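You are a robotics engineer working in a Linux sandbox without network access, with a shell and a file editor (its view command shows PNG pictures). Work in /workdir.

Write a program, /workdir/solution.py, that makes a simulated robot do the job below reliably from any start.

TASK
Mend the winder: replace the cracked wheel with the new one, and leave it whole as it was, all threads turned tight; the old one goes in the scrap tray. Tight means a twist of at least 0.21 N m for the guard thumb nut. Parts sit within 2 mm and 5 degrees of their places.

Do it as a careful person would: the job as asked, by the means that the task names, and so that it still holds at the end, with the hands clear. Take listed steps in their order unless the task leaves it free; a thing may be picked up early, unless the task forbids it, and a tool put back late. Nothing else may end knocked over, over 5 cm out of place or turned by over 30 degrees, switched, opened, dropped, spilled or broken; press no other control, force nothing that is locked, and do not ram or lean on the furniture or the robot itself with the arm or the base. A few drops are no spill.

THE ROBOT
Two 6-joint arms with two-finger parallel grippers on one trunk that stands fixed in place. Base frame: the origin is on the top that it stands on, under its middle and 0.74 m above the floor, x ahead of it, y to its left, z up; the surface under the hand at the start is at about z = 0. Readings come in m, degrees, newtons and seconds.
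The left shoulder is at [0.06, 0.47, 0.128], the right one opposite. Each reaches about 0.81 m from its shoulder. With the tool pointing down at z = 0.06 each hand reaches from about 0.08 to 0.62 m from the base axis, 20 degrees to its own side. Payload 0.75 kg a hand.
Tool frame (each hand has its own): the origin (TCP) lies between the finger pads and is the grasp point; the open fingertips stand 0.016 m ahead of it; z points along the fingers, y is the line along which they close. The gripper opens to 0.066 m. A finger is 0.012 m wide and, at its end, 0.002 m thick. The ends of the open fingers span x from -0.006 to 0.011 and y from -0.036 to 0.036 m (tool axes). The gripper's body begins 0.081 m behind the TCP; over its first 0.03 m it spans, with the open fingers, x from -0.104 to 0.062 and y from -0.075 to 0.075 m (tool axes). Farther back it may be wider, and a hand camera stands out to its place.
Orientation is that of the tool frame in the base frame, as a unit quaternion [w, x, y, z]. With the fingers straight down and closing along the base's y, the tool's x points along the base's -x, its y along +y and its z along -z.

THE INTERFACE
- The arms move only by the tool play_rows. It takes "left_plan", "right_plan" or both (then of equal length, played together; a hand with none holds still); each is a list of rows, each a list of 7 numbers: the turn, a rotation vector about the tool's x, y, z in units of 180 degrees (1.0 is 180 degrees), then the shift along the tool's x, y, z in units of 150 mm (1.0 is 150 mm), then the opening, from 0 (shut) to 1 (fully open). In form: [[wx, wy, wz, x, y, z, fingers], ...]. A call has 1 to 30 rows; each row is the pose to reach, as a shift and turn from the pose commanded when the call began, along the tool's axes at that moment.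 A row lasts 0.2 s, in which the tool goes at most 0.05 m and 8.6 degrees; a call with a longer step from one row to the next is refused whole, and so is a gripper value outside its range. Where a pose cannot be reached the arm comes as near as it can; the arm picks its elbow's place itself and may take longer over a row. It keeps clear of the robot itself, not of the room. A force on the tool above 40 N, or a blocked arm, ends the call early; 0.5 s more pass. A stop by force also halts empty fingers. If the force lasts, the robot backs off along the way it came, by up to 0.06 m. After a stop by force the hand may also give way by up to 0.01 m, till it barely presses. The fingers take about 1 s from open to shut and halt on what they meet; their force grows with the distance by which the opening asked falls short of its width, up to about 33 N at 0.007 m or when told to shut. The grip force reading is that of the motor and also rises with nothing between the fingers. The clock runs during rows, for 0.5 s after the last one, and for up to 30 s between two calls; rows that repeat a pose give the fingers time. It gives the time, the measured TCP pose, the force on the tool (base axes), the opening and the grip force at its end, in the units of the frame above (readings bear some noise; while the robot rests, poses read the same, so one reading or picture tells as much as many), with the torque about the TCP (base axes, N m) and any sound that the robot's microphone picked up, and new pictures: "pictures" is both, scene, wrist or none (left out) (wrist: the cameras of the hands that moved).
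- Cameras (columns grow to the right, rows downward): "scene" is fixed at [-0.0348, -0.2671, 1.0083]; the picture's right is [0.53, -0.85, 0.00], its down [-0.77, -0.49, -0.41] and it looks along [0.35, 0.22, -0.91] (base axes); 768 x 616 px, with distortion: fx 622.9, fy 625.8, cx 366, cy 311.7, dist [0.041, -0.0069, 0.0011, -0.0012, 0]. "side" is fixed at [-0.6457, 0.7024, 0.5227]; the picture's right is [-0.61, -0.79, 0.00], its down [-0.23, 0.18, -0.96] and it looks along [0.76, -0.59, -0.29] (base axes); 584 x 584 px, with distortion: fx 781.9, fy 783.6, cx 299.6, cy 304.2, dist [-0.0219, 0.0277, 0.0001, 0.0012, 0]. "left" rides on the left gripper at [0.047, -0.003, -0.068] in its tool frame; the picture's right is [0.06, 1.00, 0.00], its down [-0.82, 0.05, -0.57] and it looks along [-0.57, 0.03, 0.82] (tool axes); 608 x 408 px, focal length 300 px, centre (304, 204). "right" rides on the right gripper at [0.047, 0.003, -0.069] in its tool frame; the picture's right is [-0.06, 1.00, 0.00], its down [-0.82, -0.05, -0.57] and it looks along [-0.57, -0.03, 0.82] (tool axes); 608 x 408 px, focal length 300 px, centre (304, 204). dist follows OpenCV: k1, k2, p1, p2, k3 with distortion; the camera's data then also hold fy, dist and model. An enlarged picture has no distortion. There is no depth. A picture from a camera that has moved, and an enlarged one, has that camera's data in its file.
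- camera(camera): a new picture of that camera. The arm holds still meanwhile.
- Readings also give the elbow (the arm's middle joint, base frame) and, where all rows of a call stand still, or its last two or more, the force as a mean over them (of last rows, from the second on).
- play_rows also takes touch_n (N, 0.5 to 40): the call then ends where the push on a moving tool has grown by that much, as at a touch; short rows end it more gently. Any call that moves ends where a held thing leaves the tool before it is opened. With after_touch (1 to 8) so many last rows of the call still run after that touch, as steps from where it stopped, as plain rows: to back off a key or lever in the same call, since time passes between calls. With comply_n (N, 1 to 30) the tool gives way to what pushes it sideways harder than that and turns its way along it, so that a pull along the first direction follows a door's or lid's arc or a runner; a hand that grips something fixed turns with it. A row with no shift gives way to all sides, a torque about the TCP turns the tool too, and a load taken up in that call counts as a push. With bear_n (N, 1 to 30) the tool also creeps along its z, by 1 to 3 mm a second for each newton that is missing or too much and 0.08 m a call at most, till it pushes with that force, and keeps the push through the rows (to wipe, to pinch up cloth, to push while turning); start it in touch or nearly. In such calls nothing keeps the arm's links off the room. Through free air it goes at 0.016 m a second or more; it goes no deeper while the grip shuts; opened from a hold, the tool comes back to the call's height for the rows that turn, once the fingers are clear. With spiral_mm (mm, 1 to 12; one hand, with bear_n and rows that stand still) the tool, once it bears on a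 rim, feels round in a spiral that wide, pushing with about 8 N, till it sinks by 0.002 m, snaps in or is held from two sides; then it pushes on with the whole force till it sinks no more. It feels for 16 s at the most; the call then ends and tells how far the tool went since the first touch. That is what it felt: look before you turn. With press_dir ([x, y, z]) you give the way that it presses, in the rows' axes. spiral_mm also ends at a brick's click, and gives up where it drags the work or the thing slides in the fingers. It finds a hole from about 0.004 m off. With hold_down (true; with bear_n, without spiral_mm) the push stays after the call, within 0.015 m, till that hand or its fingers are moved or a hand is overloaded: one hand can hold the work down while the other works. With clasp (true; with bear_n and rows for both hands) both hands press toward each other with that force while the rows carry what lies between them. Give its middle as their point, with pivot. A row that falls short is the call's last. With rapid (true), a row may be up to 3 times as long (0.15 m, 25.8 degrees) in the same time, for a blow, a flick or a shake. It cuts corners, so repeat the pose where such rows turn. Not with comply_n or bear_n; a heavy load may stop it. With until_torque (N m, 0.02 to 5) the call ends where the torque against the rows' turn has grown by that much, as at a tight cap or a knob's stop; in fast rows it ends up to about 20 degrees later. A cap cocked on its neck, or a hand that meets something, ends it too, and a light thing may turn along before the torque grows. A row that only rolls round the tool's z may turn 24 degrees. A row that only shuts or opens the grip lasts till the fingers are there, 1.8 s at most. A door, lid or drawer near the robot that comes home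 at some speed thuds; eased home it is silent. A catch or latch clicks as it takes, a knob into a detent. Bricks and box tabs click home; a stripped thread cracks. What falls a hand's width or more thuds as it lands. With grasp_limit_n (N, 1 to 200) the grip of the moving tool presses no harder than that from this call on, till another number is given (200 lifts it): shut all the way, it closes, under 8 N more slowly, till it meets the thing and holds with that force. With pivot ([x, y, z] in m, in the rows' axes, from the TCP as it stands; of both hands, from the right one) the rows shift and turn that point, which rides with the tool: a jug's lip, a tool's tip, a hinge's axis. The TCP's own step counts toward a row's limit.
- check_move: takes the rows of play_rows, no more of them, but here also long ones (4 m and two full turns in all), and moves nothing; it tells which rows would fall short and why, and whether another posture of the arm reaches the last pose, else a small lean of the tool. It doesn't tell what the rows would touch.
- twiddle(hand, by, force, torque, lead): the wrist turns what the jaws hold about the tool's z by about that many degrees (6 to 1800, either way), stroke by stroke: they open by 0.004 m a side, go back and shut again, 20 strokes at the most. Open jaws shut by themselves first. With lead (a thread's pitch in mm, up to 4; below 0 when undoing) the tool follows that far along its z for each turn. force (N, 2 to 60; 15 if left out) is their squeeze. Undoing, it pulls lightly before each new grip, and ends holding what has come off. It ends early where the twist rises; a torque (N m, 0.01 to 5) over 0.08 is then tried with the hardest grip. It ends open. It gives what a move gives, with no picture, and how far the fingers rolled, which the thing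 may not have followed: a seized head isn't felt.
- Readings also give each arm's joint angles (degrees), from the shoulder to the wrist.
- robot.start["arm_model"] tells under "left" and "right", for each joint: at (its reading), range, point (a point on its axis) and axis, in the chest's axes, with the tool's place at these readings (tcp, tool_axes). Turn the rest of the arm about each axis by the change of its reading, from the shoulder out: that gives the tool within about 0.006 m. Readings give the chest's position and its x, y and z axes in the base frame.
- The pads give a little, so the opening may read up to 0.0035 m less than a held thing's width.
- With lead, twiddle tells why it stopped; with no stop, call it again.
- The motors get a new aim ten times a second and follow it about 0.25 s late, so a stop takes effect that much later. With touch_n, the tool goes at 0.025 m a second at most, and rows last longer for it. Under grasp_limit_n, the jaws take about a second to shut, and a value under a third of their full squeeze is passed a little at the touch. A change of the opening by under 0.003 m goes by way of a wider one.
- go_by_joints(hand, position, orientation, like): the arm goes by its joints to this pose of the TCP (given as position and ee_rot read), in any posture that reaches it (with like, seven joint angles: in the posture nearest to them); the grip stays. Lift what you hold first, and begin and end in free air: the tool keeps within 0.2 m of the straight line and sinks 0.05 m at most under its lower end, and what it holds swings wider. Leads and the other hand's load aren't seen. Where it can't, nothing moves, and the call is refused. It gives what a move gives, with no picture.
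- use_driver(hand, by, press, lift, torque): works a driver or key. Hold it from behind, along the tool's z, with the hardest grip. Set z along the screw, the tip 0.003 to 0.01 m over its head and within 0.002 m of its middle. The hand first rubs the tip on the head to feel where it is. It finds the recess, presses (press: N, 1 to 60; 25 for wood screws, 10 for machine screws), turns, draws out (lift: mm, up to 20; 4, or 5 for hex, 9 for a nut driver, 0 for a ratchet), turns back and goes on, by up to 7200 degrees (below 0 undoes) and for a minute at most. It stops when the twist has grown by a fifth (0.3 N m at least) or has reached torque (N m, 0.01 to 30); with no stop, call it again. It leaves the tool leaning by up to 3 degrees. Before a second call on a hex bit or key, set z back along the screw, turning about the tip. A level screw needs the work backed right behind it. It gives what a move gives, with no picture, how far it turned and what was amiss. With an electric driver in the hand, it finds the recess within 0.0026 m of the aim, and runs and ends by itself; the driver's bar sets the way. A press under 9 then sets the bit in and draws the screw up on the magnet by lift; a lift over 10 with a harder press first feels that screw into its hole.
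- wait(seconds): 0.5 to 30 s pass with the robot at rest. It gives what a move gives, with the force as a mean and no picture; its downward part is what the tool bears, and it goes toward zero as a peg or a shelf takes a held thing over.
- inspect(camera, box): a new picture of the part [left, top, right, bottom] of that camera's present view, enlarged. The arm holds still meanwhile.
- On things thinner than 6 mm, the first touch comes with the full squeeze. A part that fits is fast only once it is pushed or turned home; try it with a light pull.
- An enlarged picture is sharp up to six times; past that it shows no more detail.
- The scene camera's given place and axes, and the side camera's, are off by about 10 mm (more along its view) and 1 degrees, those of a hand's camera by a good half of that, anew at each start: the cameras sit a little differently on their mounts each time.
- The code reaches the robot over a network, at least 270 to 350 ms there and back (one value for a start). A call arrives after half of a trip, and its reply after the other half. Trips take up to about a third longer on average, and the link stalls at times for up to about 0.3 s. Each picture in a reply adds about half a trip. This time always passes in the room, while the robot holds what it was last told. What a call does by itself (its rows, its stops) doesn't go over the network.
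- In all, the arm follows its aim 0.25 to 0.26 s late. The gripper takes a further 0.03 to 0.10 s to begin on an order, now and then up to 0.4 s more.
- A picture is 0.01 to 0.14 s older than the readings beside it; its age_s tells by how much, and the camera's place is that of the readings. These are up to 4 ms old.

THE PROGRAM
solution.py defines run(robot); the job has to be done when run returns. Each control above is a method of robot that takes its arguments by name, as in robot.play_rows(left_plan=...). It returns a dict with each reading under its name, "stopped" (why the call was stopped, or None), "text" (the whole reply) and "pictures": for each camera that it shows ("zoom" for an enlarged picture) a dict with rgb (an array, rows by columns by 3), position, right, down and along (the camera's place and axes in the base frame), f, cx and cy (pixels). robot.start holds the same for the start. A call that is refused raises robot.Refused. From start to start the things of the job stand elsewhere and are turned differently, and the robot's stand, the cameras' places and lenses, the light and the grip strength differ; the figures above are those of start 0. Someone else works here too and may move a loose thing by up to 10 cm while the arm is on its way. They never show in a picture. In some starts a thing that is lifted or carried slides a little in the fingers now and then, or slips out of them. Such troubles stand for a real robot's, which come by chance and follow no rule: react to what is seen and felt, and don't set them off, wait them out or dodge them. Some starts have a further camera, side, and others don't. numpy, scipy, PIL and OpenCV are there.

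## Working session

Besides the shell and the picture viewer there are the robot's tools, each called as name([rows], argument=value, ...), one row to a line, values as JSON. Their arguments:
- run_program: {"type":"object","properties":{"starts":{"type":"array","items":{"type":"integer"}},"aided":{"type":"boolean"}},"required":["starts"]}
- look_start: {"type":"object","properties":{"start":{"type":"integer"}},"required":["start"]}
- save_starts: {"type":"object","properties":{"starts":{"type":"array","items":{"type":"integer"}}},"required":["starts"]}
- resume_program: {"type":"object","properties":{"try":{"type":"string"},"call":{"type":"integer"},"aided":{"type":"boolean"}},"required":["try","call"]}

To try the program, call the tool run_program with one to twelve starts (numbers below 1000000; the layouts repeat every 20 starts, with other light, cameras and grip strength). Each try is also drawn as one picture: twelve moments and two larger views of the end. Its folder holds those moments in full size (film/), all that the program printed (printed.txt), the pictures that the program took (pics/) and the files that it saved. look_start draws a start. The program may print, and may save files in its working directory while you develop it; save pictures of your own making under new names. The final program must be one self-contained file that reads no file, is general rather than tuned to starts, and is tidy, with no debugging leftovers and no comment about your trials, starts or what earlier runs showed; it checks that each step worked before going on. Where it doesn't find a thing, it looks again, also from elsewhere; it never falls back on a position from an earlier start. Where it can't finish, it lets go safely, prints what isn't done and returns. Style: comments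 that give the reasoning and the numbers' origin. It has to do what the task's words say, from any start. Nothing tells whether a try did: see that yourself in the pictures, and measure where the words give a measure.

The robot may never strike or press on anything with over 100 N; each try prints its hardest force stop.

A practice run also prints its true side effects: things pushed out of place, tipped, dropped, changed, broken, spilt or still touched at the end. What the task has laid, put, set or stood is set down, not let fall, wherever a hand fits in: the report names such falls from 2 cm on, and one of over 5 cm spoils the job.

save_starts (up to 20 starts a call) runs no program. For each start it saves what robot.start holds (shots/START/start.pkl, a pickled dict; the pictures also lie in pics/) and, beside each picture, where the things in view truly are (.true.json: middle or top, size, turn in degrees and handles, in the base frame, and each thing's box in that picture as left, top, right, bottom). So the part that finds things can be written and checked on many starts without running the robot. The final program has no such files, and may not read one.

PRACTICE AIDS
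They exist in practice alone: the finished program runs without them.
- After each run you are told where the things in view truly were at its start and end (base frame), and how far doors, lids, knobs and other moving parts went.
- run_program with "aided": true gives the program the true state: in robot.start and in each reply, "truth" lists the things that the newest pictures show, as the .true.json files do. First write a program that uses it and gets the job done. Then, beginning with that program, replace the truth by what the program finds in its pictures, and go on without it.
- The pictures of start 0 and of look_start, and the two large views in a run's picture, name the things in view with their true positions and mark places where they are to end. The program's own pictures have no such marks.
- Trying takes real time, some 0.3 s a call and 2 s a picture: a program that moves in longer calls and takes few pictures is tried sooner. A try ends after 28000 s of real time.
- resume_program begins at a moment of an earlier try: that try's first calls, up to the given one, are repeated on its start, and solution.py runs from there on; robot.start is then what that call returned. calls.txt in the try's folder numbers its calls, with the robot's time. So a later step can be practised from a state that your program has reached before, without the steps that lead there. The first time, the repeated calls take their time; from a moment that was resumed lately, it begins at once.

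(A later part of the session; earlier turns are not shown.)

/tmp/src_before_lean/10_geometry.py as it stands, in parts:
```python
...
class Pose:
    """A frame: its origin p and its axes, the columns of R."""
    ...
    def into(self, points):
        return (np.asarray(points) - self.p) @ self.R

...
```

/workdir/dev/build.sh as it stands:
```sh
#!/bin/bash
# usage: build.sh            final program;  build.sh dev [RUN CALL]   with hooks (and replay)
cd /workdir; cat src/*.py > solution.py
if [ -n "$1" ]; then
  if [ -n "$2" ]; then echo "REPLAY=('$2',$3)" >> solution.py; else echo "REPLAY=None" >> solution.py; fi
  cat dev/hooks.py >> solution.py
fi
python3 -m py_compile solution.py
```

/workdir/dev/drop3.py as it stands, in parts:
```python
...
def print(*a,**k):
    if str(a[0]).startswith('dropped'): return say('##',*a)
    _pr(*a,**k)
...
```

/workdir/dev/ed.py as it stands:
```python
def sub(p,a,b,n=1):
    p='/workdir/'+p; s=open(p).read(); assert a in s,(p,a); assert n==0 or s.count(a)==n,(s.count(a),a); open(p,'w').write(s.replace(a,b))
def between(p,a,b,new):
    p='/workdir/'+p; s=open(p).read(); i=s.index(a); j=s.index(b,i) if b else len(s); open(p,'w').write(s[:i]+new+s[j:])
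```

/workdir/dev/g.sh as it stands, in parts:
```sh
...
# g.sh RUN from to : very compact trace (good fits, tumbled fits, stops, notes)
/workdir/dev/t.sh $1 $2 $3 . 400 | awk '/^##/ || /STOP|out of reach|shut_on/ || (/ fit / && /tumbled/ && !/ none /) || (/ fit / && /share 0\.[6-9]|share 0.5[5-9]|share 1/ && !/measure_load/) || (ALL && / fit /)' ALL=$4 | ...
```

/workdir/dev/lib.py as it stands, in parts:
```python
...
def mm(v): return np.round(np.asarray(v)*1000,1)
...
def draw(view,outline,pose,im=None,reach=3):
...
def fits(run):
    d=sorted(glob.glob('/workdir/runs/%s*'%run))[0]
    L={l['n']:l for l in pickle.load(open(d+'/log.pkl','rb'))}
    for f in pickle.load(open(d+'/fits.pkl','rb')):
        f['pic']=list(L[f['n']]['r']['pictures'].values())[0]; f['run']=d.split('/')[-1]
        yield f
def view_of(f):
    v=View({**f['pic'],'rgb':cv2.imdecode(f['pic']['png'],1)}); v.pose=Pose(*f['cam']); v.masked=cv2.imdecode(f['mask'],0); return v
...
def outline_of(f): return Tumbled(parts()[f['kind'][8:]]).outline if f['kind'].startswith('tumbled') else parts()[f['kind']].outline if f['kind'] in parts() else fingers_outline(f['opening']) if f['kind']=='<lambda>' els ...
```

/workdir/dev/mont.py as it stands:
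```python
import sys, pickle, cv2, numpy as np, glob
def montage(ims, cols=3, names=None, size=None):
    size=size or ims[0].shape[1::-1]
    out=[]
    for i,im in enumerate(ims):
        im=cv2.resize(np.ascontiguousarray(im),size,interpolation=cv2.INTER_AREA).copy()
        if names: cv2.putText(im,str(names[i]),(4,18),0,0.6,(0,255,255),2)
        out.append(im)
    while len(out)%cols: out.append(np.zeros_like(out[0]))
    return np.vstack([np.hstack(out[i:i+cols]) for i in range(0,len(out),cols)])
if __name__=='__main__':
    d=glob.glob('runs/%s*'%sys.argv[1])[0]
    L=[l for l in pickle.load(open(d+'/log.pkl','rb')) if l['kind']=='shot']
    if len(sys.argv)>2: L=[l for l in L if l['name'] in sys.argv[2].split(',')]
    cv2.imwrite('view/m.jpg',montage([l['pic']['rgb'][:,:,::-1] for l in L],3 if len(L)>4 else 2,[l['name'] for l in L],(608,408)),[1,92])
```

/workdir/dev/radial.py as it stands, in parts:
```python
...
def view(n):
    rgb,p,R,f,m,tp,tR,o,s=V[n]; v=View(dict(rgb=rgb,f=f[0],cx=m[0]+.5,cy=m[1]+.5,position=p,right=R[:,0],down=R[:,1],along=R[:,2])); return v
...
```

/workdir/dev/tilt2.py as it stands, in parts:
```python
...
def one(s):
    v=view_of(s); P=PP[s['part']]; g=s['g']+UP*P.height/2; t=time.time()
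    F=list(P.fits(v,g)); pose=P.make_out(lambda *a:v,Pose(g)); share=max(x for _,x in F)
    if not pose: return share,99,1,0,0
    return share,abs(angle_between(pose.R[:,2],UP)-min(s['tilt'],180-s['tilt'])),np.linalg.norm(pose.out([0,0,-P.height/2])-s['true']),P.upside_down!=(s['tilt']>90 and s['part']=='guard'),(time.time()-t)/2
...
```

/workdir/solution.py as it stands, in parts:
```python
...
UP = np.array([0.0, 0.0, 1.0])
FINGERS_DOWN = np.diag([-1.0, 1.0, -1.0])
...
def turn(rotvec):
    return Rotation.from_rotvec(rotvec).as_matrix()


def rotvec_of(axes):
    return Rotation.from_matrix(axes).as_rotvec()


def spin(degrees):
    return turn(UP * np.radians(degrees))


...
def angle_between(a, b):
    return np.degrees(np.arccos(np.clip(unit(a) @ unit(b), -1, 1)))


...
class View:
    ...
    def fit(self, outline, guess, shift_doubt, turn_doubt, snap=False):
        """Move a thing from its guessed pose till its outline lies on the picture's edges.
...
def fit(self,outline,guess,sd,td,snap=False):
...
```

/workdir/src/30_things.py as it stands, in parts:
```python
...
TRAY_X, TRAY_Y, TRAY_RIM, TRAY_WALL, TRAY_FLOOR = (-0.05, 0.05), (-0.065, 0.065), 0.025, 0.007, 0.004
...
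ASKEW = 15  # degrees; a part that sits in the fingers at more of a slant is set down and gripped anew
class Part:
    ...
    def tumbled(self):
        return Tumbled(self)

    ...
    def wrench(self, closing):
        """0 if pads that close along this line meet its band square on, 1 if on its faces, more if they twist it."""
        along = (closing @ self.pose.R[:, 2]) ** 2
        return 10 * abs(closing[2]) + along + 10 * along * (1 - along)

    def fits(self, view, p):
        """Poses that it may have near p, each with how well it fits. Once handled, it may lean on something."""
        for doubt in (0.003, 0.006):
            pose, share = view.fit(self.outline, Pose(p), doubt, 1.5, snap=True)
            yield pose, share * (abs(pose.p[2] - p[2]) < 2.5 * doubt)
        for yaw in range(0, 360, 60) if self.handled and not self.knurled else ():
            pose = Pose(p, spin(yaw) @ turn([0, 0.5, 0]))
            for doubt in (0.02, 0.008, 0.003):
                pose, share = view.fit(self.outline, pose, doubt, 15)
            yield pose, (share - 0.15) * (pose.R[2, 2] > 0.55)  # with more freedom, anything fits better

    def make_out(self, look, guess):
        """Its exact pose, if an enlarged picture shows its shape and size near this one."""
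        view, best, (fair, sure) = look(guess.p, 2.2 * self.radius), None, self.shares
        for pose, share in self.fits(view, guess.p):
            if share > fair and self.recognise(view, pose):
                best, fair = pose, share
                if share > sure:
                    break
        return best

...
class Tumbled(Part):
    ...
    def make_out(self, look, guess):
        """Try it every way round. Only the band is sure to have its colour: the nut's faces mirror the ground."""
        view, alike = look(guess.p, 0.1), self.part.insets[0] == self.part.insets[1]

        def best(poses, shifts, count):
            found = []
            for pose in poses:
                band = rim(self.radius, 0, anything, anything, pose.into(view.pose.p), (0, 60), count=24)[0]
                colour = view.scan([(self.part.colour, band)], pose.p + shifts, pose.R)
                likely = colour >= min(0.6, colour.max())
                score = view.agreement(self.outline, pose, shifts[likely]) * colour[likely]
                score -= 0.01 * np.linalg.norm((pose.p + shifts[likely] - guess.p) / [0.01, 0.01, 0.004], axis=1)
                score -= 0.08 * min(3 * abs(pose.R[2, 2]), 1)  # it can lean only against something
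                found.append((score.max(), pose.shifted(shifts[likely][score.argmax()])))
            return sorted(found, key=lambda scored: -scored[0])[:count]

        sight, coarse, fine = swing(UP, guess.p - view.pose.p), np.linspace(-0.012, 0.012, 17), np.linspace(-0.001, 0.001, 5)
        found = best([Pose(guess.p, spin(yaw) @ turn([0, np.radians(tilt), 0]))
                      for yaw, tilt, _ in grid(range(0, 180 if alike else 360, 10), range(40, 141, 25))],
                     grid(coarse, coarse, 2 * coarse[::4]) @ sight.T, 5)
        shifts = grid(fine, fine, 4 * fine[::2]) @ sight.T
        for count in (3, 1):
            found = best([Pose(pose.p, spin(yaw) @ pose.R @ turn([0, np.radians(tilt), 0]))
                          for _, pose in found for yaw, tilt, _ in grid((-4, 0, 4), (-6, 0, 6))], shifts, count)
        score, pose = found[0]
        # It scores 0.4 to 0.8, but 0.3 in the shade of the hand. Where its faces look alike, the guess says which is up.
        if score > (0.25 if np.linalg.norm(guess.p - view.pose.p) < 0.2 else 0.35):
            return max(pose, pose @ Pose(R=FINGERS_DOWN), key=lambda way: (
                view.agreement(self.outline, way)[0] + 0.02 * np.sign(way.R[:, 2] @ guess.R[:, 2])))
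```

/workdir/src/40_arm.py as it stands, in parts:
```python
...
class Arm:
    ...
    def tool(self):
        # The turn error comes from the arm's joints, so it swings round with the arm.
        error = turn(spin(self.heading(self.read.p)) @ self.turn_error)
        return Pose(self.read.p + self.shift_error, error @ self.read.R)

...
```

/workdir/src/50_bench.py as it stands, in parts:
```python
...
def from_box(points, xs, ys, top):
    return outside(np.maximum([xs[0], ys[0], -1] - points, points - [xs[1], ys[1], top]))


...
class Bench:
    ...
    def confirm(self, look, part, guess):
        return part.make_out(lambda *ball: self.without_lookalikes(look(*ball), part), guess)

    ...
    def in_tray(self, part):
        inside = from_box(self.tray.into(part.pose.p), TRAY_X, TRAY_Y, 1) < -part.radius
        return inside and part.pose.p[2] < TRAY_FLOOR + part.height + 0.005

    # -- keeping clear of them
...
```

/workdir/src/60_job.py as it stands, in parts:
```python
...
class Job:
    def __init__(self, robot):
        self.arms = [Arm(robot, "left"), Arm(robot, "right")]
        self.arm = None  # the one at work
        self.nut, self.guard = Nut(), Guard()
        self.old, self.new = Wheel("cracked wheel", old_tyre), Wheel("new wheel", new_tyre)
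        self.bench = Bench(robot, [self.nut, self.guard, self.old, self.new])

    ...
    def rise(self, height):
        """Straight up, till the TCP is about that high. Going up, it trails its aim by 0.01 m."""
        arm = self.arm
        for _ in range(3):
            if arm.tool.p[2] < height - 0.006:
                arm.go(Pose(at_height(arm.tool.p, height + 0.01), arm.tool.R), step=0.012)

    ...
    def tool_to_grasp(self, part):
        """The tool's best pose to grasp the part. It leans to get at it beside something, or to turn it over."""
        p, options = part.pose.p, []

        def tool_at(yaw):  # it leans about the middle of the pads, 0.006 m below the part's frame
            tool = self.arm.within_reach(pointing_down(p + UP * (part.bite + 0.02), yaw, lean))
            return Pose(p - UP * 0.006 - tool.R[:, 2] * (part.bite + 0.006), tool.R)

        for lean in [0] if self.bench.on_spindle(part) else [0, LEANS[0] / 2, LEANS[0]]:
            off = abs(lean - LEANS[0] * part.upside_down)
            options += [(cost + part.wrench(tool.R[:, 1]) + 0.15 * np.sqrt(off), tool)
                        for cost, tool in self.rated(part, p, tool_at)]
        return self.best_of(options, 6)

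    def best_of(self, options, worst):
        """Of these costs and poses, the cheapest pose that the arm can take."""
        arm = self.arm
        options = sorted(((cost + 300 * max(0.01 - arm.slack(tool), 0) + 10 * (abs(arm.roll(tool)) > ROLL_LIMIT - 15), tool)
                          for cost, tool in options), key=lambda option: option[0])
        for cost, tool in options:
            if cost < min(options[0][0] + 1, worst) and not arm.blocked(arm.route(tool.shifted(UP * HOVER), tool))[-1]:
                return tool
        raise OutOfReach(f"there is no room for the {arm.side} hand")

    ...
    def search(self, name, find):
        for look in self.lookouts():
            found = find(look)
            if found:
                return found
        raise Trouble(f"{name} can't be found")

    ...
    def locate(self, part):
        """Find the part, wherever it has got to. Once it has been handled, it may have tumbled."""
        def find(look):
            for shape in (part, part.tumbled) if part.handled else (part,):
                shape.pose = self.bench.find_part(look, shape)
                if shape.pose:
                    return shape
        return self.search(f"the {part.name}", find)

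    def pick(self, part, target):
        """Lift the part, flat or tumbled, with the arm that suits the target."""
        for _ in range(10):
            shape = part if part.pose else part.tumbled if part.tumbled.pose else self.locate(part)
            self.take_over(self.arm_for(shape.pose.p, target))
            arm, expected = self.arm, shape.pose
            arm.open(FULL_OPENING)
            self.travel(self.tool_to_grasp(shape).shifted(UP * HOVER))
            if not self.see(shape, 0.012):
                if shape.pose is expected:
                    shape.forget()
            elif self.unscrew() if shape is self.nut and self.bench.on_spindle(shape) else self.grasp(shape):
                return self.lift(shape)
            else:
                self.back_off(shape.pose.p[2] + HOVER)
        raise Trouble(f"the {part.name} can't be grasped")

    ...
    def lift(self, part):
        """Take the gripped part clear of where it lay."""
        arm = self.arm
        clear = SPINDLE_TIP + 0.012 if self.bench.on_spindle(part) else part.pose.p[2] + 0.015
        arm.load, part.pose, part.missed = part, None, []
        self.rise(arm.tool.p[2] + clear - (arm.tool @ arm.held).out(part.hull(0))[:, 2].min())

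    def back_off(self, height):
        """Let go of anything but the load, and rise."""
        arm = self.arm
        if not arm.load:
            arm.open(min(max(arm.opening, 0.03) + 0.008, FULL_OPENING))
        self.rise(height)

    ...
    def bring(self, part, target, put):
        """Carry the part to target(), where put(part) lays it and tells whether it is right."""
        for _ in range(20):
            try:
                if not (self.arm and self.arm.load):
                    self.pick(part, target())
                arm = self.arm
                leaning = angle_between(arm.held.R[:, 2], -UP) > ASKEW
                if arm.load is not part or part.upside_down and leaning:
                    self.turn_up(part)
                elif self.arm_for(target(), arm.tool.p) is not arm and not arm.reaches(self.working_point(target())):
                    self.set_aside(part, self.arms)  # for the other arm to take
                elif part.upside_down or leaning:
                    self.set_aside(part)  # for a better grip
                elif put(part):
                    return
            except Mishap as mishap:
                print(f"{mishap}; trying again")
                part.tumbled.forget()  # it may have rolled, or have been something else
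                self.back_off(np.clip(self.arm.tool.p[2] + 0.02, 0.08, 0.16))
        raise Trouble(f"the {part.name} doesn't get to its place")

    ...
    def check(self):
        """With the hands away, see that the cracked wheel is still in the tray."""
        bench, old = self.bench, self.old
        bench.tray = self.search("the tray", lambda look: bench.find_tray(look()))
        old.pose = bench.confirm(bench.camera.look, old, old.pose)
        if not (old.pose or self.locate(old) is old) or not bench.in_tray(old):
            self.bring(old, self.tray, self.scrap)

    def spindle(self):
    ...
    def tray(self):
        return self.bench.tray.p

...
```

View /workdir/view/m.jpg

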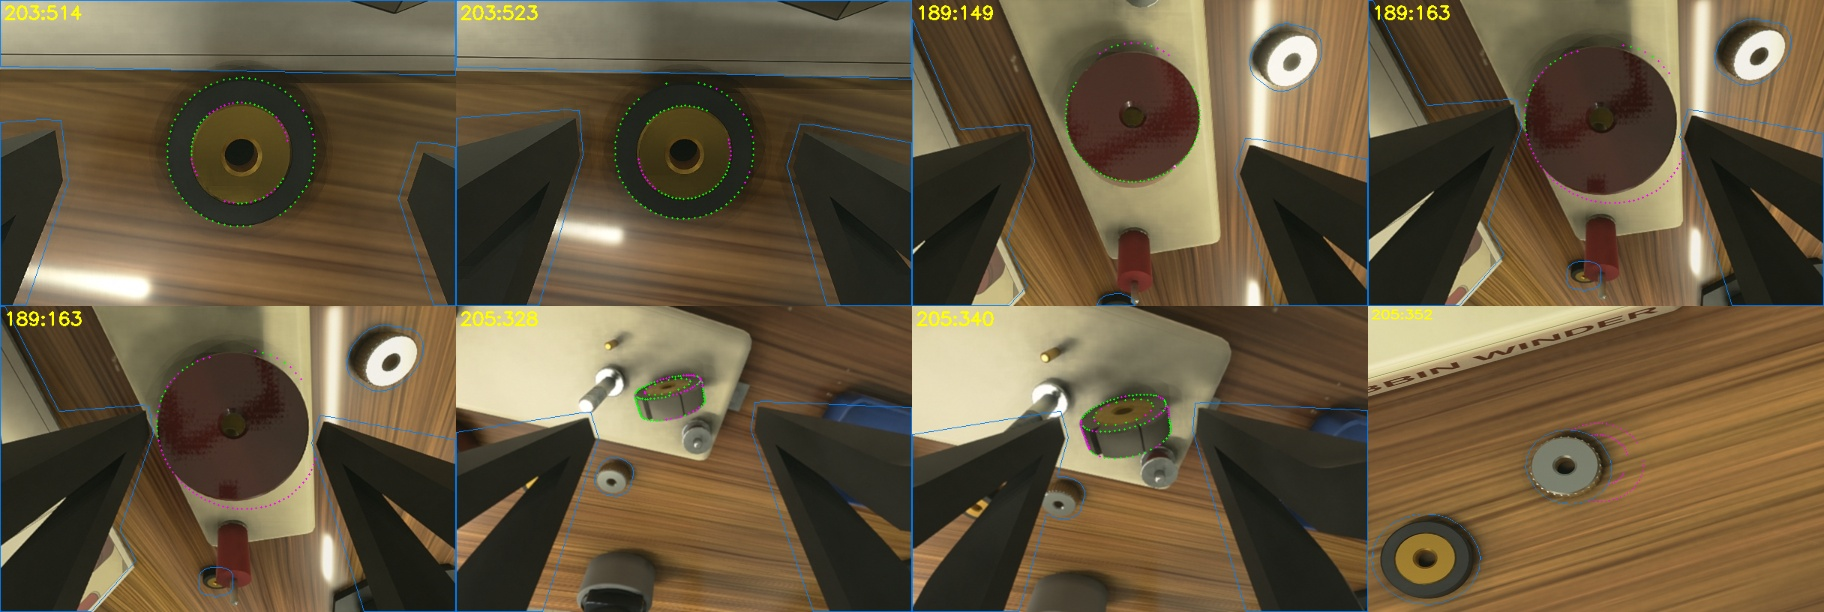

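```bash
cd /workdir && python3 dev/tr.py 032:190 311 490 | cut -c1-110 | head -30; python3 dev/tr.py 032:190 330 352 m | cut -c1-100; cat > /tmp/s4.py <<'EOF'
import sys; sys.path.insert(0,'/workdir/dev')
from lib import *
ims=[]
for run,ns in eval(sys.argv[1]):
    F=list(fits(run))
    for n in ns:
        f=max([f for f in F if f['n']==min((g['n'] for g in F if g['n']>=n and 'winder' not in g['kind']))],key=lambda f:f['share'])
        im=draw(view_of(f),outline_of(f),Pose(*f['got'])); cv2.putText(im,'%s:%d'%(run[-3:],f['n']),(5,25),0,0.8,(0,255,255),2); ims.append(cv2.resize(im,(400,268)))
        print(run[-3:],f['n'],'axis',f['got'][1][:,2].round(2),'guess',f['guess'][1][:,2].round(2),'eye',mm(Pose(*f['got']).into(f['cam'][0])).round())
ims+=[ims[0]*0]*(-len(ims)%4)
cv2.imwrite('/workdir/view/m.jpg',np.vstack([np.hstack(ims[k:k+4]) for k in range(0,len(ims),4)]))
EOF
python3 /tmp/s4.py "(('031_start186',(231,236,246,250)),('032_start190',(322,330,340,350)))"
```

```text
317 wheel 0.83 [-43 -209 29] t1 ERR [-5 -6 12] tt 0
322 wheel 0.64 [-37 -204 17] t1 ERR [1 -1 0] tt 0
327 wheel 0.63 [-38 -204 15] t1 ERR [0 0 -2] tt 0
338 wheel 0.57 [-38 -204 15] t2 ERR [0 -1 -1] tt 0
342 wheel 0.53 [-40 -200 17] t1 ERR [-3 0 -5] tt 12
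## the right hand is caught on something; trying again
353 wheel 0.68 [-40 -209 15] t2 ERR [0 -1 -2] tt 0
363 wheel 0.60 [-40 -209 16] t2 ERR [0 -1 -2] tt 0
368 wheel 0.65 [-41 -209 16] t3 ERR [-1 -1 -2] tt 0
369 r shut_on>open p -40 -209 21 lag -2 -1 -3 F 0 1 4 o39.9 
374 tray_o 0.75 
379 tray_o 0.84 
394 wheel 0.66 [70 -141 15] t1 ERR [-2 -1 -3] tt 0
398 tray_o 0.88 
404 wheel 0.62 [69 -141 15] t1 ERR [-2 -1 -3] tt 0
415 wheel 0.62 [69 -140 15] t2 ERR [-2 0 -2] tt 0
419 wheel 0.69 [68 -140 16] t2 ERR [-3 0 -2] tt 0
420 r shut_on>open p 68 -140 21 lag -1 -2 -6 F 0 0 4 o39.5 
430 tray_o 0.63 
431 tray_o 0.45 
445 wheel 0.75 [-108 -140 13] t7 ERR [1 2 -5] tt 0
449 tray_o 0.93 
455 wheel 0.63 [-109 -140 14] t3 ERR [0 2 -4] tt 0
464 wheel 0.64 [-109 -141 16] t2 ERR [0 1 -1] tt 0
468 wheel 0.72 [-109 -141 16] t2 ERR [0 1 -1] tt 0
469 r shut_on>open p -109 -140 22 lag -2 -3 -4 F 0 3 6 o40.2 
474 tray_o 0.73 
## the right arm met something on its way; trying again
## stopped, as the cracked wheel slipped out of the fingers. Not done:
330 r centre>nudge p -38 -205 73 lag 1 2 0 F -2 -5 0 o54.4 
331 r lower>nudge p -38 -204 67 lag 1 4 1 F -1 -4 0 o54.4 
332 r lower>nudge p -36 -200 65 lag 1 4 1 F 0 1 3 o54.4 
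333 r lower>nudge p -38 -203 60 lag -1 0 -2 F 0 1 3 o54.4 
334 r lower>nudge p -38 -204 53 lag -1 -1 -4 F 0 1 1 o54.4 
335 r lower>nudge p -38 -203 47 lag 0 0 -3 F 2 2 3 o54.4 
336 r lower>nudge p -38 -203 42 lag 0 -1 -3 F 1 2 3 o54.4 
337 r lower>nudge p -37 -203 40 lag 0 -1 -3 F -1 0 8 o54.3 
338 wheel 0.57 [-38 -204 15] t2 ERR [0 -1 -1] tt 0
339 r lower>nudge p -37 -199 39 lag 0 -2 -4 F -1 -1 14 o54.4 
340 r lower>nudge p -37 -198 39 lag -1 -6 -9 F 0 2 22 o55.0 
341 r lower>nudge p -37 -199 38 lag -2 -11 -14 F -2 0 28 o54.9 
342 wheel 0.53 [-40 -200 17] t1 ERR [-3 0 -5] tt 12
343 r centre>nudge p -37 -204 40 lag -4 -16 -20 F -2 -6 34 o54.5 
344 r centre>nudge p -37 -203 40 lag -7 -12 -22 F -1 -9 33 o54.2 
345 r centre>nudge p -37 -200 40 lag -10 -9 -22 F 1 -7 33 o54.7 
346 r centre>nudge p -38 -199 39 lag -14 -9 -22 F 4 -1 28 o54.7 
## the right hand is caught on something; trying again
347 r back_off>open p -51 -207 21 lag -16 -10 -21 F 0 1 2 o62.7 
348 r rise>go p -52 -211 82 lag -3 -2 -2 F 0 0 -4 o62.6 
349 r pick>open p -53 -210 84 lag 2 4 8 F 1 1 -3 o65.8 
352 r travel>go p -40 -199 77 lag 2 3 6 F 0 1 2 o65.8 
186 231 axis [-0.91  0.4   0.1 ] guess [-0.9   0.4  -0.16] eye [-138.    4.  -24.]
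186 236 axis [-0.91  0.41  0.  ] guess [-0.91  0.4   0.1 ] eye [-130.   -3.  -49.]
186 246 axis [-0.91  0.41 -0.  ] guess [-0.91  0.41  0.  ] eye [ 96.   2. -46.]
186 250 axis [ 0.9  -0.44  0.  ] guess [-0.91  0.41 -0.  ] eye [-81.   3.  50.]
190 322 axis [ 0.   -0.01  1.  ] guess [ 0. -0.  1.] eye [ 46. -35. 141.]
190 338 axis [0.1  0.05 0.99] guess [0.23 0.3  0.93] eye [ 11. -43. 101.]
190 342 axis [0.   0.02 1.  ] guess [0. 0. 1.] eye [54. -7. 91.]
190 353 axis [ 0.02 -0.03  1.  ] guess [0.05 0.   1.  ] eye [ 32. -37. 133.]
```

View /workdir/view/m.jpg

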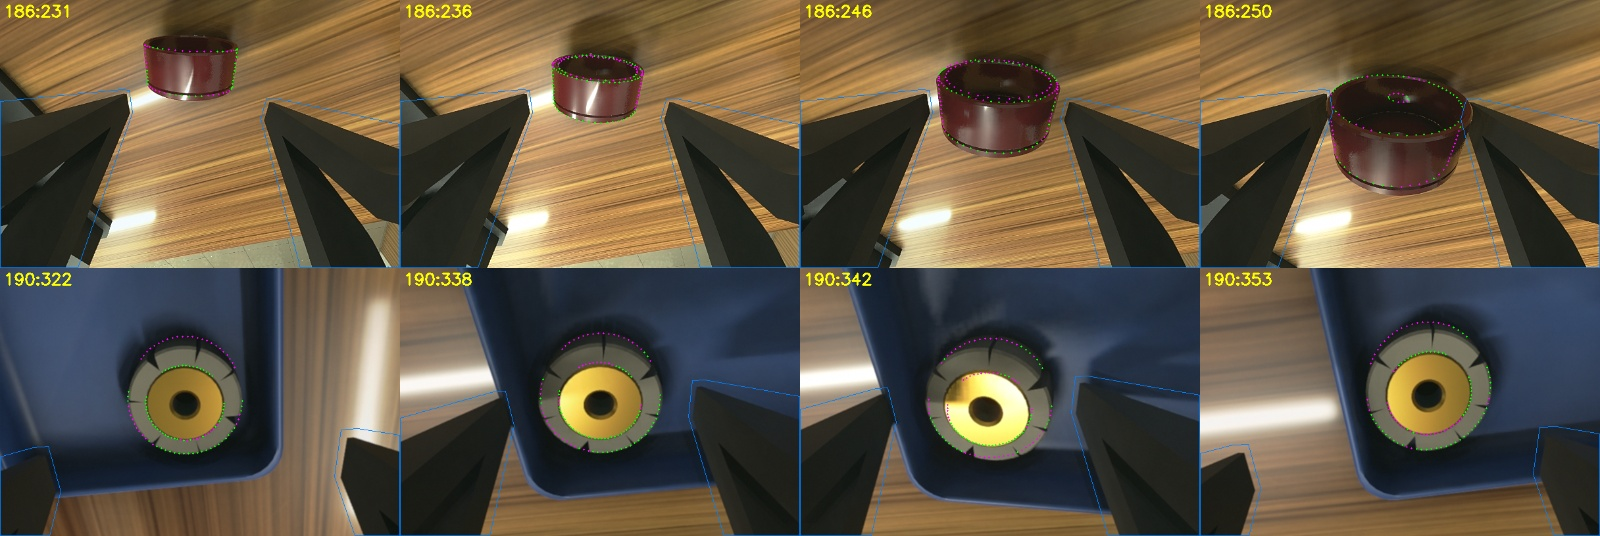

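```bash
cd /workdir && cat > /tmp/e7.py <<'EOF'
import sys; sys.path.insert(0,'/workdir/dev')
from ed import *
T='src/30_things.py'; J='src/60_job.py'; B='src/50_bench.py'; A='src/40_arm.py'
between(T,'''    def fits(self''','''    def make_out(self, look, guess):
        """Its exact''','''    def fits(self, view, guess):
        """Poses that it may have near this one, each with how well it fits. Once handled, it may lean on something."""
        start, turn_doubt = (guess, 8) if angle_between(guess.R[:, 2], UP) > ASKEW else (Pose(guess.p), 1.5)
        for doubt in (0.003, 0.006):
            pose, share = view.fit(self.outline, start, doubt, turn_doubt, snap=True)
            yield pose, share * (abs(pose.p[2] - guess.p[2]) < 2.5 * doubt)
        for yaw in range(0, 360, 60) if self.handled and not self.knurled else ():
            pose = Pose(guess.p, spin(yaw) @ turn([0, 0.5, 0]))
            for doubt in (0.02, 0.008, 0.003):
                pose, share = view.fit(self.outline, pose, doubt, 15)
            yield pose, (share - 0.15) * (pose.R[2, 2] > 0.55)  # with more freedom, anything fits better

''')
sub(T,'self.fits(view, guess.p)','self.fits(view, guess)')
between(T,'''        # It scores 0.4 to 0.8''',None,'''        # It scores 0.4 to 0.8, but 0.3 in the shade of the hand. Which face is the top is best told by the guess.
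        if score > (0.25 if np.linalg.norm(guess.p - view.pose.p) < 0.2 else 0.35):
            return pose if pose.R[:, 2] @ guess.R[:, 2] > -0.3 else pose @ Pose(R=FINGERS_DOWN)
''')
sub(B,'''        inside = from_box(self.tray.into(part.pose.p), TRAY_X, TRAY_Y, 1) < -part.radius
        return inside and part.pose.p[2] < TRAY_FLOOR + part.height + 0.005
''','''        inside = from_box(self.tray.into(part.pose.p), TRAY_X, TRAY_Y, 1) < -TRAY_WALL
        return inside and part.pose.p[2] < TRAY_RIM + 0.006  # lying across the rim, it would be 0.013 m above it
''')
sub(J,'''        self.arm = None  # the one at work
''','''        self.arm = None  # the one at work
        self.snags = []  # the tool's poses where something has gone wrong since the last lift
''')
sub(J,'''            options += [(cost + part.wrench(tool.R[:, 1]) + 0.15 * np.sqrt(off), tool)
''','''            options += [(cost + part.wrench(tool.R[:, 1]) + 0.15 * np.sqrt(off) + self.snagged(tool), tool)
''')
sub(J,'''    def best_of(self''','''    def snagged(self, tool):
        """A cost for coming at a place in much the same way as has failed before."""
        return sum(max(1.5 - 2 * np.linalg.norm(rotvec_of(snag.R.T @ tool.R)), 0)
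                   for snag in self.snags if np.linalg.norm(snag.p - tool.p) < 0.04)

    def best_of(self''')
sub(J,'''        arm.load, part.pose, part.missed = part, None, []
''','''        arm.load, part.pose, part.missed, self.snags = part, None, [], []
''')
sub(J,'''        """Let go of anything but the load, and rise."""
        arm = self.arm
''','''        """Let go of anything but the load, and rise."""
        arm = self.arm
        self.snags.append(arm.tool)
''')
sub(J,'''        """Find the part, wherever it has got to. Once it has been handled, it may have tumbled."""
''','''        """The part as it lies, sought if need be. Once it has been handled, it may have tumbled."""
''')
sub(J,'''        return self.search(f"the {part.name}", find)
''','''        return part if part.pose else part.tumbled if part.tumbled.pose else self.search(f"the {part.name}", find)
''')
sub(J,'''            shape = part if part.pose else part.tumbled if part.tumbled.pose else self.locate(part)
''','''            shape = self.locate(part)
''')
sub(J,'''                    self.pick(part, target())
''','''                    if part is self.old and self.bench.in_tray(self.locate(part)):
                        return  # it has slipped into the tray, or was not seen there at once
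                    self.pick(part, target())
''')
sub(J,'''        old.pose = bench.confirm(bench.camera.look, old, old.pose)
        if not (old.pose or self.locate(old) is old) or not bench.in_tray(old):
            self.bring(old, self.tray, self.scrap)
''','''        shape = self.locate(old)
        shape.pose = bench.confirm(bench.camera.look, shape, shape.pose)
        self.bring(old, self.tray, self.scrap)
''')
sub(J,'''        """With the hands away, see that the cracked wheel is still in the tray."""
''','''        """With the hands away, see that the cracked wheel is still in the tray, and put it back if it isn't."""
''')
EOF
python3 /tmp/e7.py && sed -i 's/P.fits(v,g)/P.fits(v,Pose(g))/' dev/tilt2.py && dev/build.sh dev && cat dev/drop3.py >> solution.py && python3 -m py_compile solution.py && grep -n "def scrap" -A18 src/60_job.py | tail -5
```

```text
354-        if across(tray.p - expected) > 0.02 or not self.put_down(part, tray.p + UP * TRAY_FLOOR):
355-            return False
356-        return self.see(part, 0.03) and bench.in_tray(part)
357-
358-    def slip_on(self, part, top):
```

```bash
cd /workdir && rm -rf runs/00[2-9]* runs/01[0-5]* && dev/build.sh dev && wc -l solution.py
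```

```text
1784 solution.py
```

run_program(starts=[220,221,222,223,224,225,226,227,228,229,230,231], aided=true)

```text
start 220: the program ran to its end; ended at 678 s after 440 calls; force stops 0; side effects: none; picture: runs/033_start220/film.png
truly, at the start (base frame, m): new wheel middle [0.298, 0.292, 0.007], turned 17.0 degrees; wheel guard middle [0.295, 0.08, 0.059], turned -90.0 degrees; guard thumb nut middle [0.295, 0.08, 0.079], turned -90.0 degrees; scrap tray top [0.275, -0.16, 0.004], turned -90.0 degrees; scrap tray middle [0.275, -0.16, 0.013], turned -90.0 degrees; leaflet middle [0.547, 0.097, 0.133], turned -87.0 degrees
truly, at the end (base frame, m): new wheel middle [0.295, 0.079, 0.058], turned 16.0 degrees; wheel guard middle [0.295, 0.08, 0.059], turned -81.0 degrees; guard thumb nut middle [0.295, 0.08, 0.079], turned 59.0 degrees; cracked wheel middle [0.277, -0.16, 0.011], turned -123.0 degrees; scrap tray top [0.275, -0.16, 0.004], turned -90.0 degrees; flask cup middle [0.615, -0.46, 0.232], turned -90.0 degrees; vacuum flask middle [0.615, -0.46, 0.127], turned -90.0 degrees; scrap tray middle [0.275, -0.16, 0.013], turned -90.0 degrees
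the nut bears 0.43 N m
real s 693

start 221: the program ran to its end; ended at 597 s after 409 calls; force stops 0; side effects: none; picture: runs/033_start221/film.png
truly, at the start (base frame, m): new wheel middle [0.414, 0.244, 0.007], turned 178.0 degrees; wheel guard middle [0.295, -0.02, 0.059], turned -90.0 degrees; guard thumb nut middle [0.295, -0.02, 0.079], turned -90.0 degrees; scrap tray top [0.275, -0.26, 0.004], turned -90.0 degrees; leaflet middle [0.473, -0.075, 0.133], turned -84.0 degrees; scrap tray middle [0.275, -0.26, 0.013], turned -90.0 degrees
truly, at the end (base frame, m): new wheel middle [0.295, -0.02, 0.058], turned 121.0 degrees; wheel guard middle [0.295, -0.02, 0.059], turned 144.0 degrees; guard thumb nut middle [0.295, -0.02, 0.079], turned 165.0 degrees; cracked wheel middle [0.277, -0.259, 0.011], turned -60.0 degrees; scrap tray top [0.275, -0.26, 0.004], turned -90.0 degrees; flask cup middle [0.615, -0.56, 0.232], turned -90.0 degrees; scrap tray middle [0.275, -0.26, 0.013], turned -90.0 degrees; vacuum flask middle [0.615, -0.56, 0.127], turned -90.0 degrees
the nut bears 0.33 N m
real s 627

start 222: the program ran to its end; ended at 382 s after 290 calls; force stops 0; side effects: none; picture: runs/033_start222/film.png
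truly, at the start (base frame, m): new wheel middle [0.213, 0.273, 0.007], turned 100.0 degrees; wheel guard middle [0.195, 0.08, 0.059], turned -90.0 degrees; guard thumb nut middle [0.195, 0.08, 0.079], turned -90.0 degrees; scrap tray top [0.175, -0.16, 0.004], turned -90.0 degrees; flask cup middle [0.515, -0.46, 0.232], turned -90.0 degrees; vacuum flask middle [0.515, -0.46, 0.127], turned -90.0 degrees; leaflet middle [0.463, 0.128, 0.133], turned -86.0 degrees
truly, at the end (base frame, m): new wheel middle [0.213, 0.273, 0.007], turned 100.0 degrees; wheel guard middle [0.195, 0.08, 0.059], turned -90.0 degrees; guard thumb nut middle [0.078, 0.058, 0.015], turned 9.0 degrees; scrap tray top [0.175, -0.16, 0.004], turned -90.0 degrees; flask cup middle [0.515, -0.46, 0.232], turned -90.0 degrees; vacuum flask middle [0.515, -0.46, 0.127], turned -90.0 degrees; calculator middle [0.465, 0.62, 0.01], turned -100.0 degrees; leaflet middle [0.463, 0.128, 0.133], turned -86.0 degrees; scrap tray middle [0.175, -0.16, 0.013], turned -90.0 degrees
the thumb nut slipped out of the fingers; trying again
129 left hand out of reach, approached as far as the arm can: row 2 (row 2: the arm would meet the robot's body; short by 0.
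130 left hand out of reach, approached as far as the arm can: row 2 (row 2: the arm would meet the robot's body; short by 0.
stopped, as the thumb nut can't be grasped. Not done: unscrew the thumb nut; take off the guard; put the cracked wheel in the tray; fit the new wheel; fit the guard; screw the nut on tight; look it all over
real s 398

start 223: the program ran to its end; ended at 646 s after 462 calls; force stops 0; side effects: none; picture: runs/033_start223/film.png
truly, at the start (base frame, m): new wheel middle [0.318, 0.226, 0.007], turned 122.0 degrees; wheel guard middle [0.245, 0.08, 0.059], turned -90.0 degrees; guard thumb nut middle [0.245, 0.08, 0.079], turned -90.0 degrees; scrap tray top [0.225, -0.16, 0.004], turned -90.0 degrees; leaflet middle [0.499, 0.126, 0.133], turned -81.0 degrees; scrap tray middle [0.225, -0.16, 0.013], turned -90.0 degrees
truly, at the end (base frame, m): new wheel middle [0.245, 0.08, 0.058], turned 20.0 degrees; wheel guard middle [0.245, 0.081, 0.059], turned -58.0 degrees; guard thumb nut middle [0.245, 0.08, 0.079], turned -115.0 degrees; cracked wheel middle [0.227, -0.158, 0.011], turned -55.0 degrees; scrap tray top [0.225, -0.16, 0.004], turned -90.0 degrees; flask cup middle [0.565, -0.46, 0.232], turned -90.0 degrees; vacuum flask middle [0.565, -0.46, 0.127], turned -90.0 degrees; scrap tray middle [0.225, -0.16, 0.013], turned -90.0 degrees
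the nut bears 0.34 N m
real s 681

start 224: the program ran to its end; ended at 642 s after 437 calls; force stops 0; side effects: none; picture: runs/033_start224/film.png
truly, at the start (base frame, m): new wheel middle [0.169, 0.259, 0.007], turned -157.0 degrees; wheel guard middle [0.145, -0.02, 0.059], turned -90.0 degrees; guard thumb nut middle [0.145, -0.02, 0.079], turned -90.0 degrees; scrap tray top [0.125, -0.26, 0.004], turned -90.0 degrees; leaflet middle [0.369, 0.083, 0.133], turned -78.0 degrees; scrap tray middle [0.125, -0.26, 0.013], turned -90.0 degrees; flask cup middle [0.465, -0.56, 0.232], turned -90.0 degrees
truly, at the end (base frame, m): new wheel middle [0.145, -0.02, 0.058], turned 137.0 degrees; wheel guard middle [0.145, -0.021, 0.059], turned 160.0 degrees; guard thumb nut middle [0.145, -0.02, 0.079], turned -68.0 degrees; cracked wheel middle [0.125, -0.255, 0.011], turned -59.0 degrees; scrap tray top [0.126, -0.251, 0.004], turned -90.0 degrees; flask cup middle [0.465, -0.56, 0.232], turned -90.0 degrees; vacuum flask middle [0.465, -0.56, 0.127], turned -90.0 degrees; scrap tray middle [0.126, -0.251, 0.013], turned -90.0 degrees; leaflet middle [0.369, 0.083, 0.133], turned -78.0 degrees
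the nut bears 0.43 N m
real s 684

start 225: the program ran to its end; ended at 658 s after 446 calls; force stops 0; side effects: none; picture: runs/033_start225/film.png
truly, at the start (base frame, m): new wheel middle [0.158, 0.1, 0.007], turned 173.0 degrees; wheel guard middle [0.295, 0.03, 0.059], turned -90.0 degrees; guard thumb nut middle [0.295, 0.03, 0.079], turned -90.0 degrees; scrap tray top [0.275, -0.21, 0.004], turned -90.0 degrees; scrap tray middle [0.275, -0.21, 0.013], turned -90.0 degrees; leaflet middle [0.513, -0.011, 0.133], turned -76.0 degrees
truly, at the end (base frame, m): new wheel middle [0.295, 0.03, 0.058], turned -147.0 degrees; wheel guard middle [0.295, 0.03, 0.059], turned -80.0 degrees; guard thumb nut middle [0.295, 0.03, 0.079], turned -119.0 degrees; cracked wheel middle [0.274, -0.21, 0.011], turned -58.0 degrees; scrap tray top [0.275, -0.21, 0.004], turned -90.0 degrees; flask cup middle [0.615, -0.51, 0.232], turned -90.0 degrees; scrap tray middle [0.275, -0.21, 0.013], turned -90.0 degrees; vacuum flask middle [0.615, -0.51, 0.127], turned -90.0 degrees; calculator middle [0.565, 0.57, 0.01], turned -100.0 degrees
the thumb nut slipped out of the fingers; trying again
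the nut bears 0.45 N m
real s 695

start 226: the program ran to its end; ended at 595 s after 404 calls; force stops 0; side effects: none; picture: runs/033_start226/film.png
truly, at the start (base frame, m): new wheel middle [0.317, -0.029, 0.007], turned -109.0 degrees; wheel guard middle [0.195, 0.03, 0.059], turned -90.0 degrees; guard thumb nut middle [0.195, 0.03, 0.079], turned -90.0 degrees; scrap tray top [0.175, -0.21, 0.004], turned -90.0 degrees; leaflet middle [0.475, 0.009, 0.133], turned -89.0 degrees; scrap tray middle [0.175, -0.21, 0.013], turned -90.0 degrees; flask cup middle [0.515, -0.51, 0.232], turned -90.0 degrees
truly, at the end (base frame, m): new wheel middle [0.195, 0.03, 0.058], turned -77.0 degrees; wheel guard middle [0.195, 0.03, 0.059], turned -52.0 degrees; guard thumb nut middle [0.195, 0.03, 0.079], turned -71.0 degrees; cracked wheel middle [0.174, -0.21, 0.011], turned -64.0 degrees; scrap tray top [0.175, -0.211, 0.004], turned -90.0 degrees; flask cup middle [0.515, -0.51, 0.232], turned -90.0 degrees; vacuum flask middle [0.515, -0.51, 0.127], turned -90.0 degrees; scrap tray middle [0.175, -0.211, 0.013], turned -90.0 degrees
the nut bears 0.36 N m
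real s 623

start 227: the program ran to its end; ended at 880 s after 627 calls; force stops 0; side effects: none; picture: runs/033_start227/film.png
truly, at the start (base frame, m): new wheel middle [0.226, 0.306, 0.007], turned -112.0 degrees; wheel guard middle [0.145, 0.08, 0.059], turned -90.0 degrees; guard thumb nut middle [0.145, 0.08, 0.079], turned -90.0 degrees; scrap tray top [0.125, -0.16, 0.004], turned -90.0 degrees; flask cup middle [0.465, -0.46, 0.232], turned -90.0 degrees; vacuum flask middle [0.465, -0.46, 0.127], turned -90.0 degrees; leaflet middle [0.372, 0.101, 0.133], turned -90.0 degrees
truly, at the end (base frame, m): new wheel middle [0.145, 0.08, 0.058], turned 16.0 degrees; wheel guard middle [0.145, 0.08, 0.059], turned -78.0 degrees; guard thumb nut middle [0.145, 0.08, 0.079], turned 90.0 degrees; cracked wheel middle [0.121, -0.16, 0.011], turned -58.0 degrees; scrap tray top [0.125, -0.16, 0.004], turned -90.0 degrees; flask cup middle [0.465, -0.46, 0.232], turned -90.0 degrees; vacuum flask middle [0.465, -0.46, 0.127], turned -90.0 degrees; calculator middle [0.415, 0.62, 0.01], turned -100.0 degrees; leaflet middle [0.372, 0.101, 0.133], turned -90.0 degrees; scrap tray middle [0.125, -0.16, 0.013], turned -90.0 degrees
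the nut bears 0.40 N m
real s 939

start 228: the program ran to its end; ended at 597 s after 415 calls; force stops 0; side effects: none; picture: runs/033_start228/film.png
truly, at the start (base frame, m): new wheel middle [0.171, 0.244, 0.007], turned 51.0 degrees; wheel guard middle [0.145, 0.03, 0.059], turned -90.0 degrees; guard thumb nut middle [0.145, 0.03, 0.079], turned -90.0 degrees; scrap tray top [0.125, -0.21, 0.004], turned -90.0 degrees; leaflet middle [0.374, -0.009, 0.133], turned -83.0 degrees; scrap tray middle [0.125, -0.21, 0.013], turned -90.0 degrees; calculator middle [0.415, 0.57, 0.01], turned -100.0 degrees
truly, at the end (base frame, m): new wheel middle [0.145, 0.03, 0.058], turned 48.0 degrees; wheel guard middle [0.145, 0.031, 0.059], turned -119.0 degrees; guard thumb nut middle [0.145, 0.03, 0.079], turned -88.0 degrees; cracked wheel middle [0.128, -0.21, 0.011], turned -63.0 degrees; scrap tray top [0.125, -0.209, 0.004], turned -90.0 degrees; flask cup middle [0.465, -0.51, 0.232], turned -90.0 degrees; vacuum flask middle [0.465, -0.51, 0.127], turned -90.0 degrees; calculator middle [0.415, 0.57, 0.01], turned -100.0 degrees; scrap tray middle [0.125, -0.209, 0.013], turned -90.0 degrees
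the nut bears 0.35 N m
real s 652

start 229: the program ran to its end; ended at 796 s after 551 calls; force stops 0; side effects: none; picture: runs/033_start229/film.png
truly, at the start (base frame, m): new wheel middle [0.32, 0.324, 0.007], turned -133.0 degrees; wheel guard middle [0.245, 0.08, 0.059], turned -90.0 degrees; guard thumb nut middle [0.245, 0.08, 0.079], turned -90.0 degrees; scrap tray top [0.225, -0.16, 0.004], turned -90.0 degrees; leaflet middle [0.473, 0.049, 0.133], turned -101.0 degrees; scrap tray middle [0.225, -0.16, 0.013], turned -90.0 degrees; calculator middle [0.515, 0.62, 0.01], turned -100.0 degrees
truly, at the end (base frame, m): new wheel middle [0.32, 0.324, 0.007], turned -133.0 degrees; wheel guard middle [0.136, 0.232, 0.013], turned -101.0 degrees; guard thumb nut middle [0.144, 0.139, 0.008], turned -58.0 degrees; cracked wheel middle [0.154, -0.048, 0.007], turned -3.0 degrees; scrap tray top [0.222, -0.167, 0.004], turned -90.0 degrees; flask cup middle [0.565, -0.46, 0.232], turned -90.0 degrees; vacuum flask middle [0.565, -0.46, 0.127], turned -90.0 degrees; calculator middle [0.515, 0.62, 0.01], turned -100.0 degrees; scrap tray middle [0.222, -0.167, 0.013], turned -90.0 degrees
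stopped, as the cracked wheel doesn't get to its place. Not done: put the cracked wheel in the tray; fit the new wheel; fit the guard; screw the nut on tight; look it all over
real s 823

start 230: the program ran to its end; ended at 564 s after 396 calls; force stops 0; side effects: none; picture: runs/033_start230/film.png
truly, at the start (base frame, m): new wheel middle [0.151, -0.029, 0.007], turned 154.0 degrees; wheel guard middle [0.245, 0.03, 0.059], turned -90.0 degrees; guard thumb nut middle [0.245, 0.03, 0.079], turned -90.0 degrees; scrap tray top [0.225, -0.21, 0.004], turned -90.0 degrees; scrap tray middle [0.225, -0.21, 0.013], turned -90.0 degrees; leaflet middle [0.504, -0.057, 0.133], turned -91.0 degrees; flask cup middle [0.565, -0.51, 0.232], turned -90.0 degrees
truly, at the end (base frame, m): new wheel middle [0.245, 0.03, 0.058], turned 120.0 degrees; wheel guard middle [0.245, 0.03, 0.059], turned -81.0 degrees; guard thumb nut middle [0.245, 0.03, 0.079], turned -116.0 degrees; cracked wheel middle [0.227, -0.21, 0.011], turned -59.0 degrees; scrap tray top [0.225, -0.209, 0.004], turned -90.0 degrees; flask cup middle [0.565, -0.51, 0.232], turned -90.0 degrees; vacuum flask middle [0.565, -0.51, 0.127], turned -90.0 degrees; scrap tray middle [0.225, -0.209, 0.013], turned -90.0 degrees
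the nut bears 0.37 N m
real s 636

start 231: the program ran to its end; ended at 670 s after 478 calls; force stops 0; side effects: none; picture: runs/033_start231/film.png
truly, at the start (base frame, m): new wheel middle [0.234, 0.3, 0.007], turned -132.0 degrees; wheel guard middle [0.245, -0.02, 0.059], turned -90.0 degrees; guard thumb nut middle [0.245, -0.02, 0.079], turned -90.0 degrees; scrap tray top [0.225, -0.26, 0.004], turned -90.0 degrees; leaflet middle [0.512, 0.096, 0.133], turned -95.0 degrees; scrap tray middle [0.225, -0.26, 0.013], turned -90.0 degrees
truly, at the end (base frame, m): new wheel middle [0.245, -0.02, 0.058], turned -179.0 degrees; wheel guard middle [0.244, -0.02, 0.059], turned 148.0 degrees; guard thumb nut middle [0.245, -0.02, 0.079], turned 129.0 degrees; cracked wheel middle [0.224, -0.26, 0.011], turned -62.0 degrees; scrap tray top [0.225, -0.26, 0.004], turned -90.0 degrees; flask cup middle [0.565, -0.56, 0.232], turned -90.0 degrees; vacuum flask middle [0.565, -0.56, 0.127], turned -90.0 degrees; scrap tray middle [0.225, -0.26, 0.013], turned -90.0 degrees; calculator middle [0.515, 0.52, 0.01], turned -100.0 degrees
the nut bears 0.36 N m
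real s 694
```

```bash
cd /workdir && python3 dev/tr.py 033:229 195 262 m | grep -v "nudge" | cut -c1-120 | head -50
```

```text
197 winder 0.95 
198 wheel 0.87 [0 0 64] t1 ERR [0 0 0] tt 0
202 winder 1.00 
203 wheel 0.86 [0 0 64] t1 ERR [0 0 0] tt 0
204 l shut_on>open p 0 0 69 lag -2 2 -3 F -1 2 -1 o36.7 
205 l rise>go p -1 3 120 lag -1 1 -1 F 0 0 -4 o36.7 
206 wheel 0.97 [-2 4 115] t2 ERR [0 0 0] tt 2 held [0 0 5]
209 l travel>go p -98 -30 56 lag 2 -3 13 F 1 -2 3 o36.7 
215 l sink>shift p -99 -29 19 lag -1 2 -2 F 1 0 1 o36.7 stopped in row 5 (left hand):
216 l put_down>open p -99 -27 19 lag -2 1 0 F -1 2 0 o54.6 
217 l rise>go p -98 -25 68 lag -2 -1 0 F 1 0 -3 o54.6 
218 wheel 0.88 [-101 -29 14] t1 ERR [-1 0 1] tt 0
220 l travel>go p 26 326 269 lag -1 -2 10 F -1 0 -3 o54.6 
221 l travel>go p 53 401 313 lag 2 1 0 F -4 -1 -4 o54.6 
222 r pick>open p 54 -500 308 lag 0 0 5 F 0 0 1 o66.1 
225 r travel>go p 8 -107 123 lag 1 1 2 F -2 -6 -1 o66.1 
226 r travel>go p -95 -26 71 lag -4 -1 -2 F -2 -7 0 o66.1 
227 wheel 0.85 [-91 -22 1] t1 ERR [9 7 -13] tt 0
228 r pick>open p -95 -26 71 lag -5 -3 -1 F -2 -8 0 o66.1 
231 r travel>go p -86 -20 59 lag -5 -3 -2 F -1 -8 0 o66.1 
232 wheel 0.84 [-91 -22 1] t0 ERR [9 7 -12] tt 0
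233 r grasp>open p -86 -19 59 lag -5 -2 -2 F 0 -2 1 o55.2 
243 wheel 0.82 [-89 -22 0] t1 ERR [11 7 -14] tt 0
247 wheel 0.83 [-89 -22 0] t0 ERR [11 7 -13] tt 0
249 r shut_on>open p -88 -23 5 lag -6 -5 -2 F -1 -4 0 o37.7 
250 r rise>go p -84 -24 28 lag -6 -4 -2 F -1 2 -4 o37.7 
253 r travel>go p -41 -237 122 lag -4 1 15 F 1 5 -1 o37.7 
254 tray_o 0.80 
255 wheel 0.83 [-42 -237 118] t0 ERR [10 9 -12] tt 0 held [1 0 4]
258 r travel>go p -9 -227 62 lag -3 -4 3 F 1 1 2 o37.7 
```

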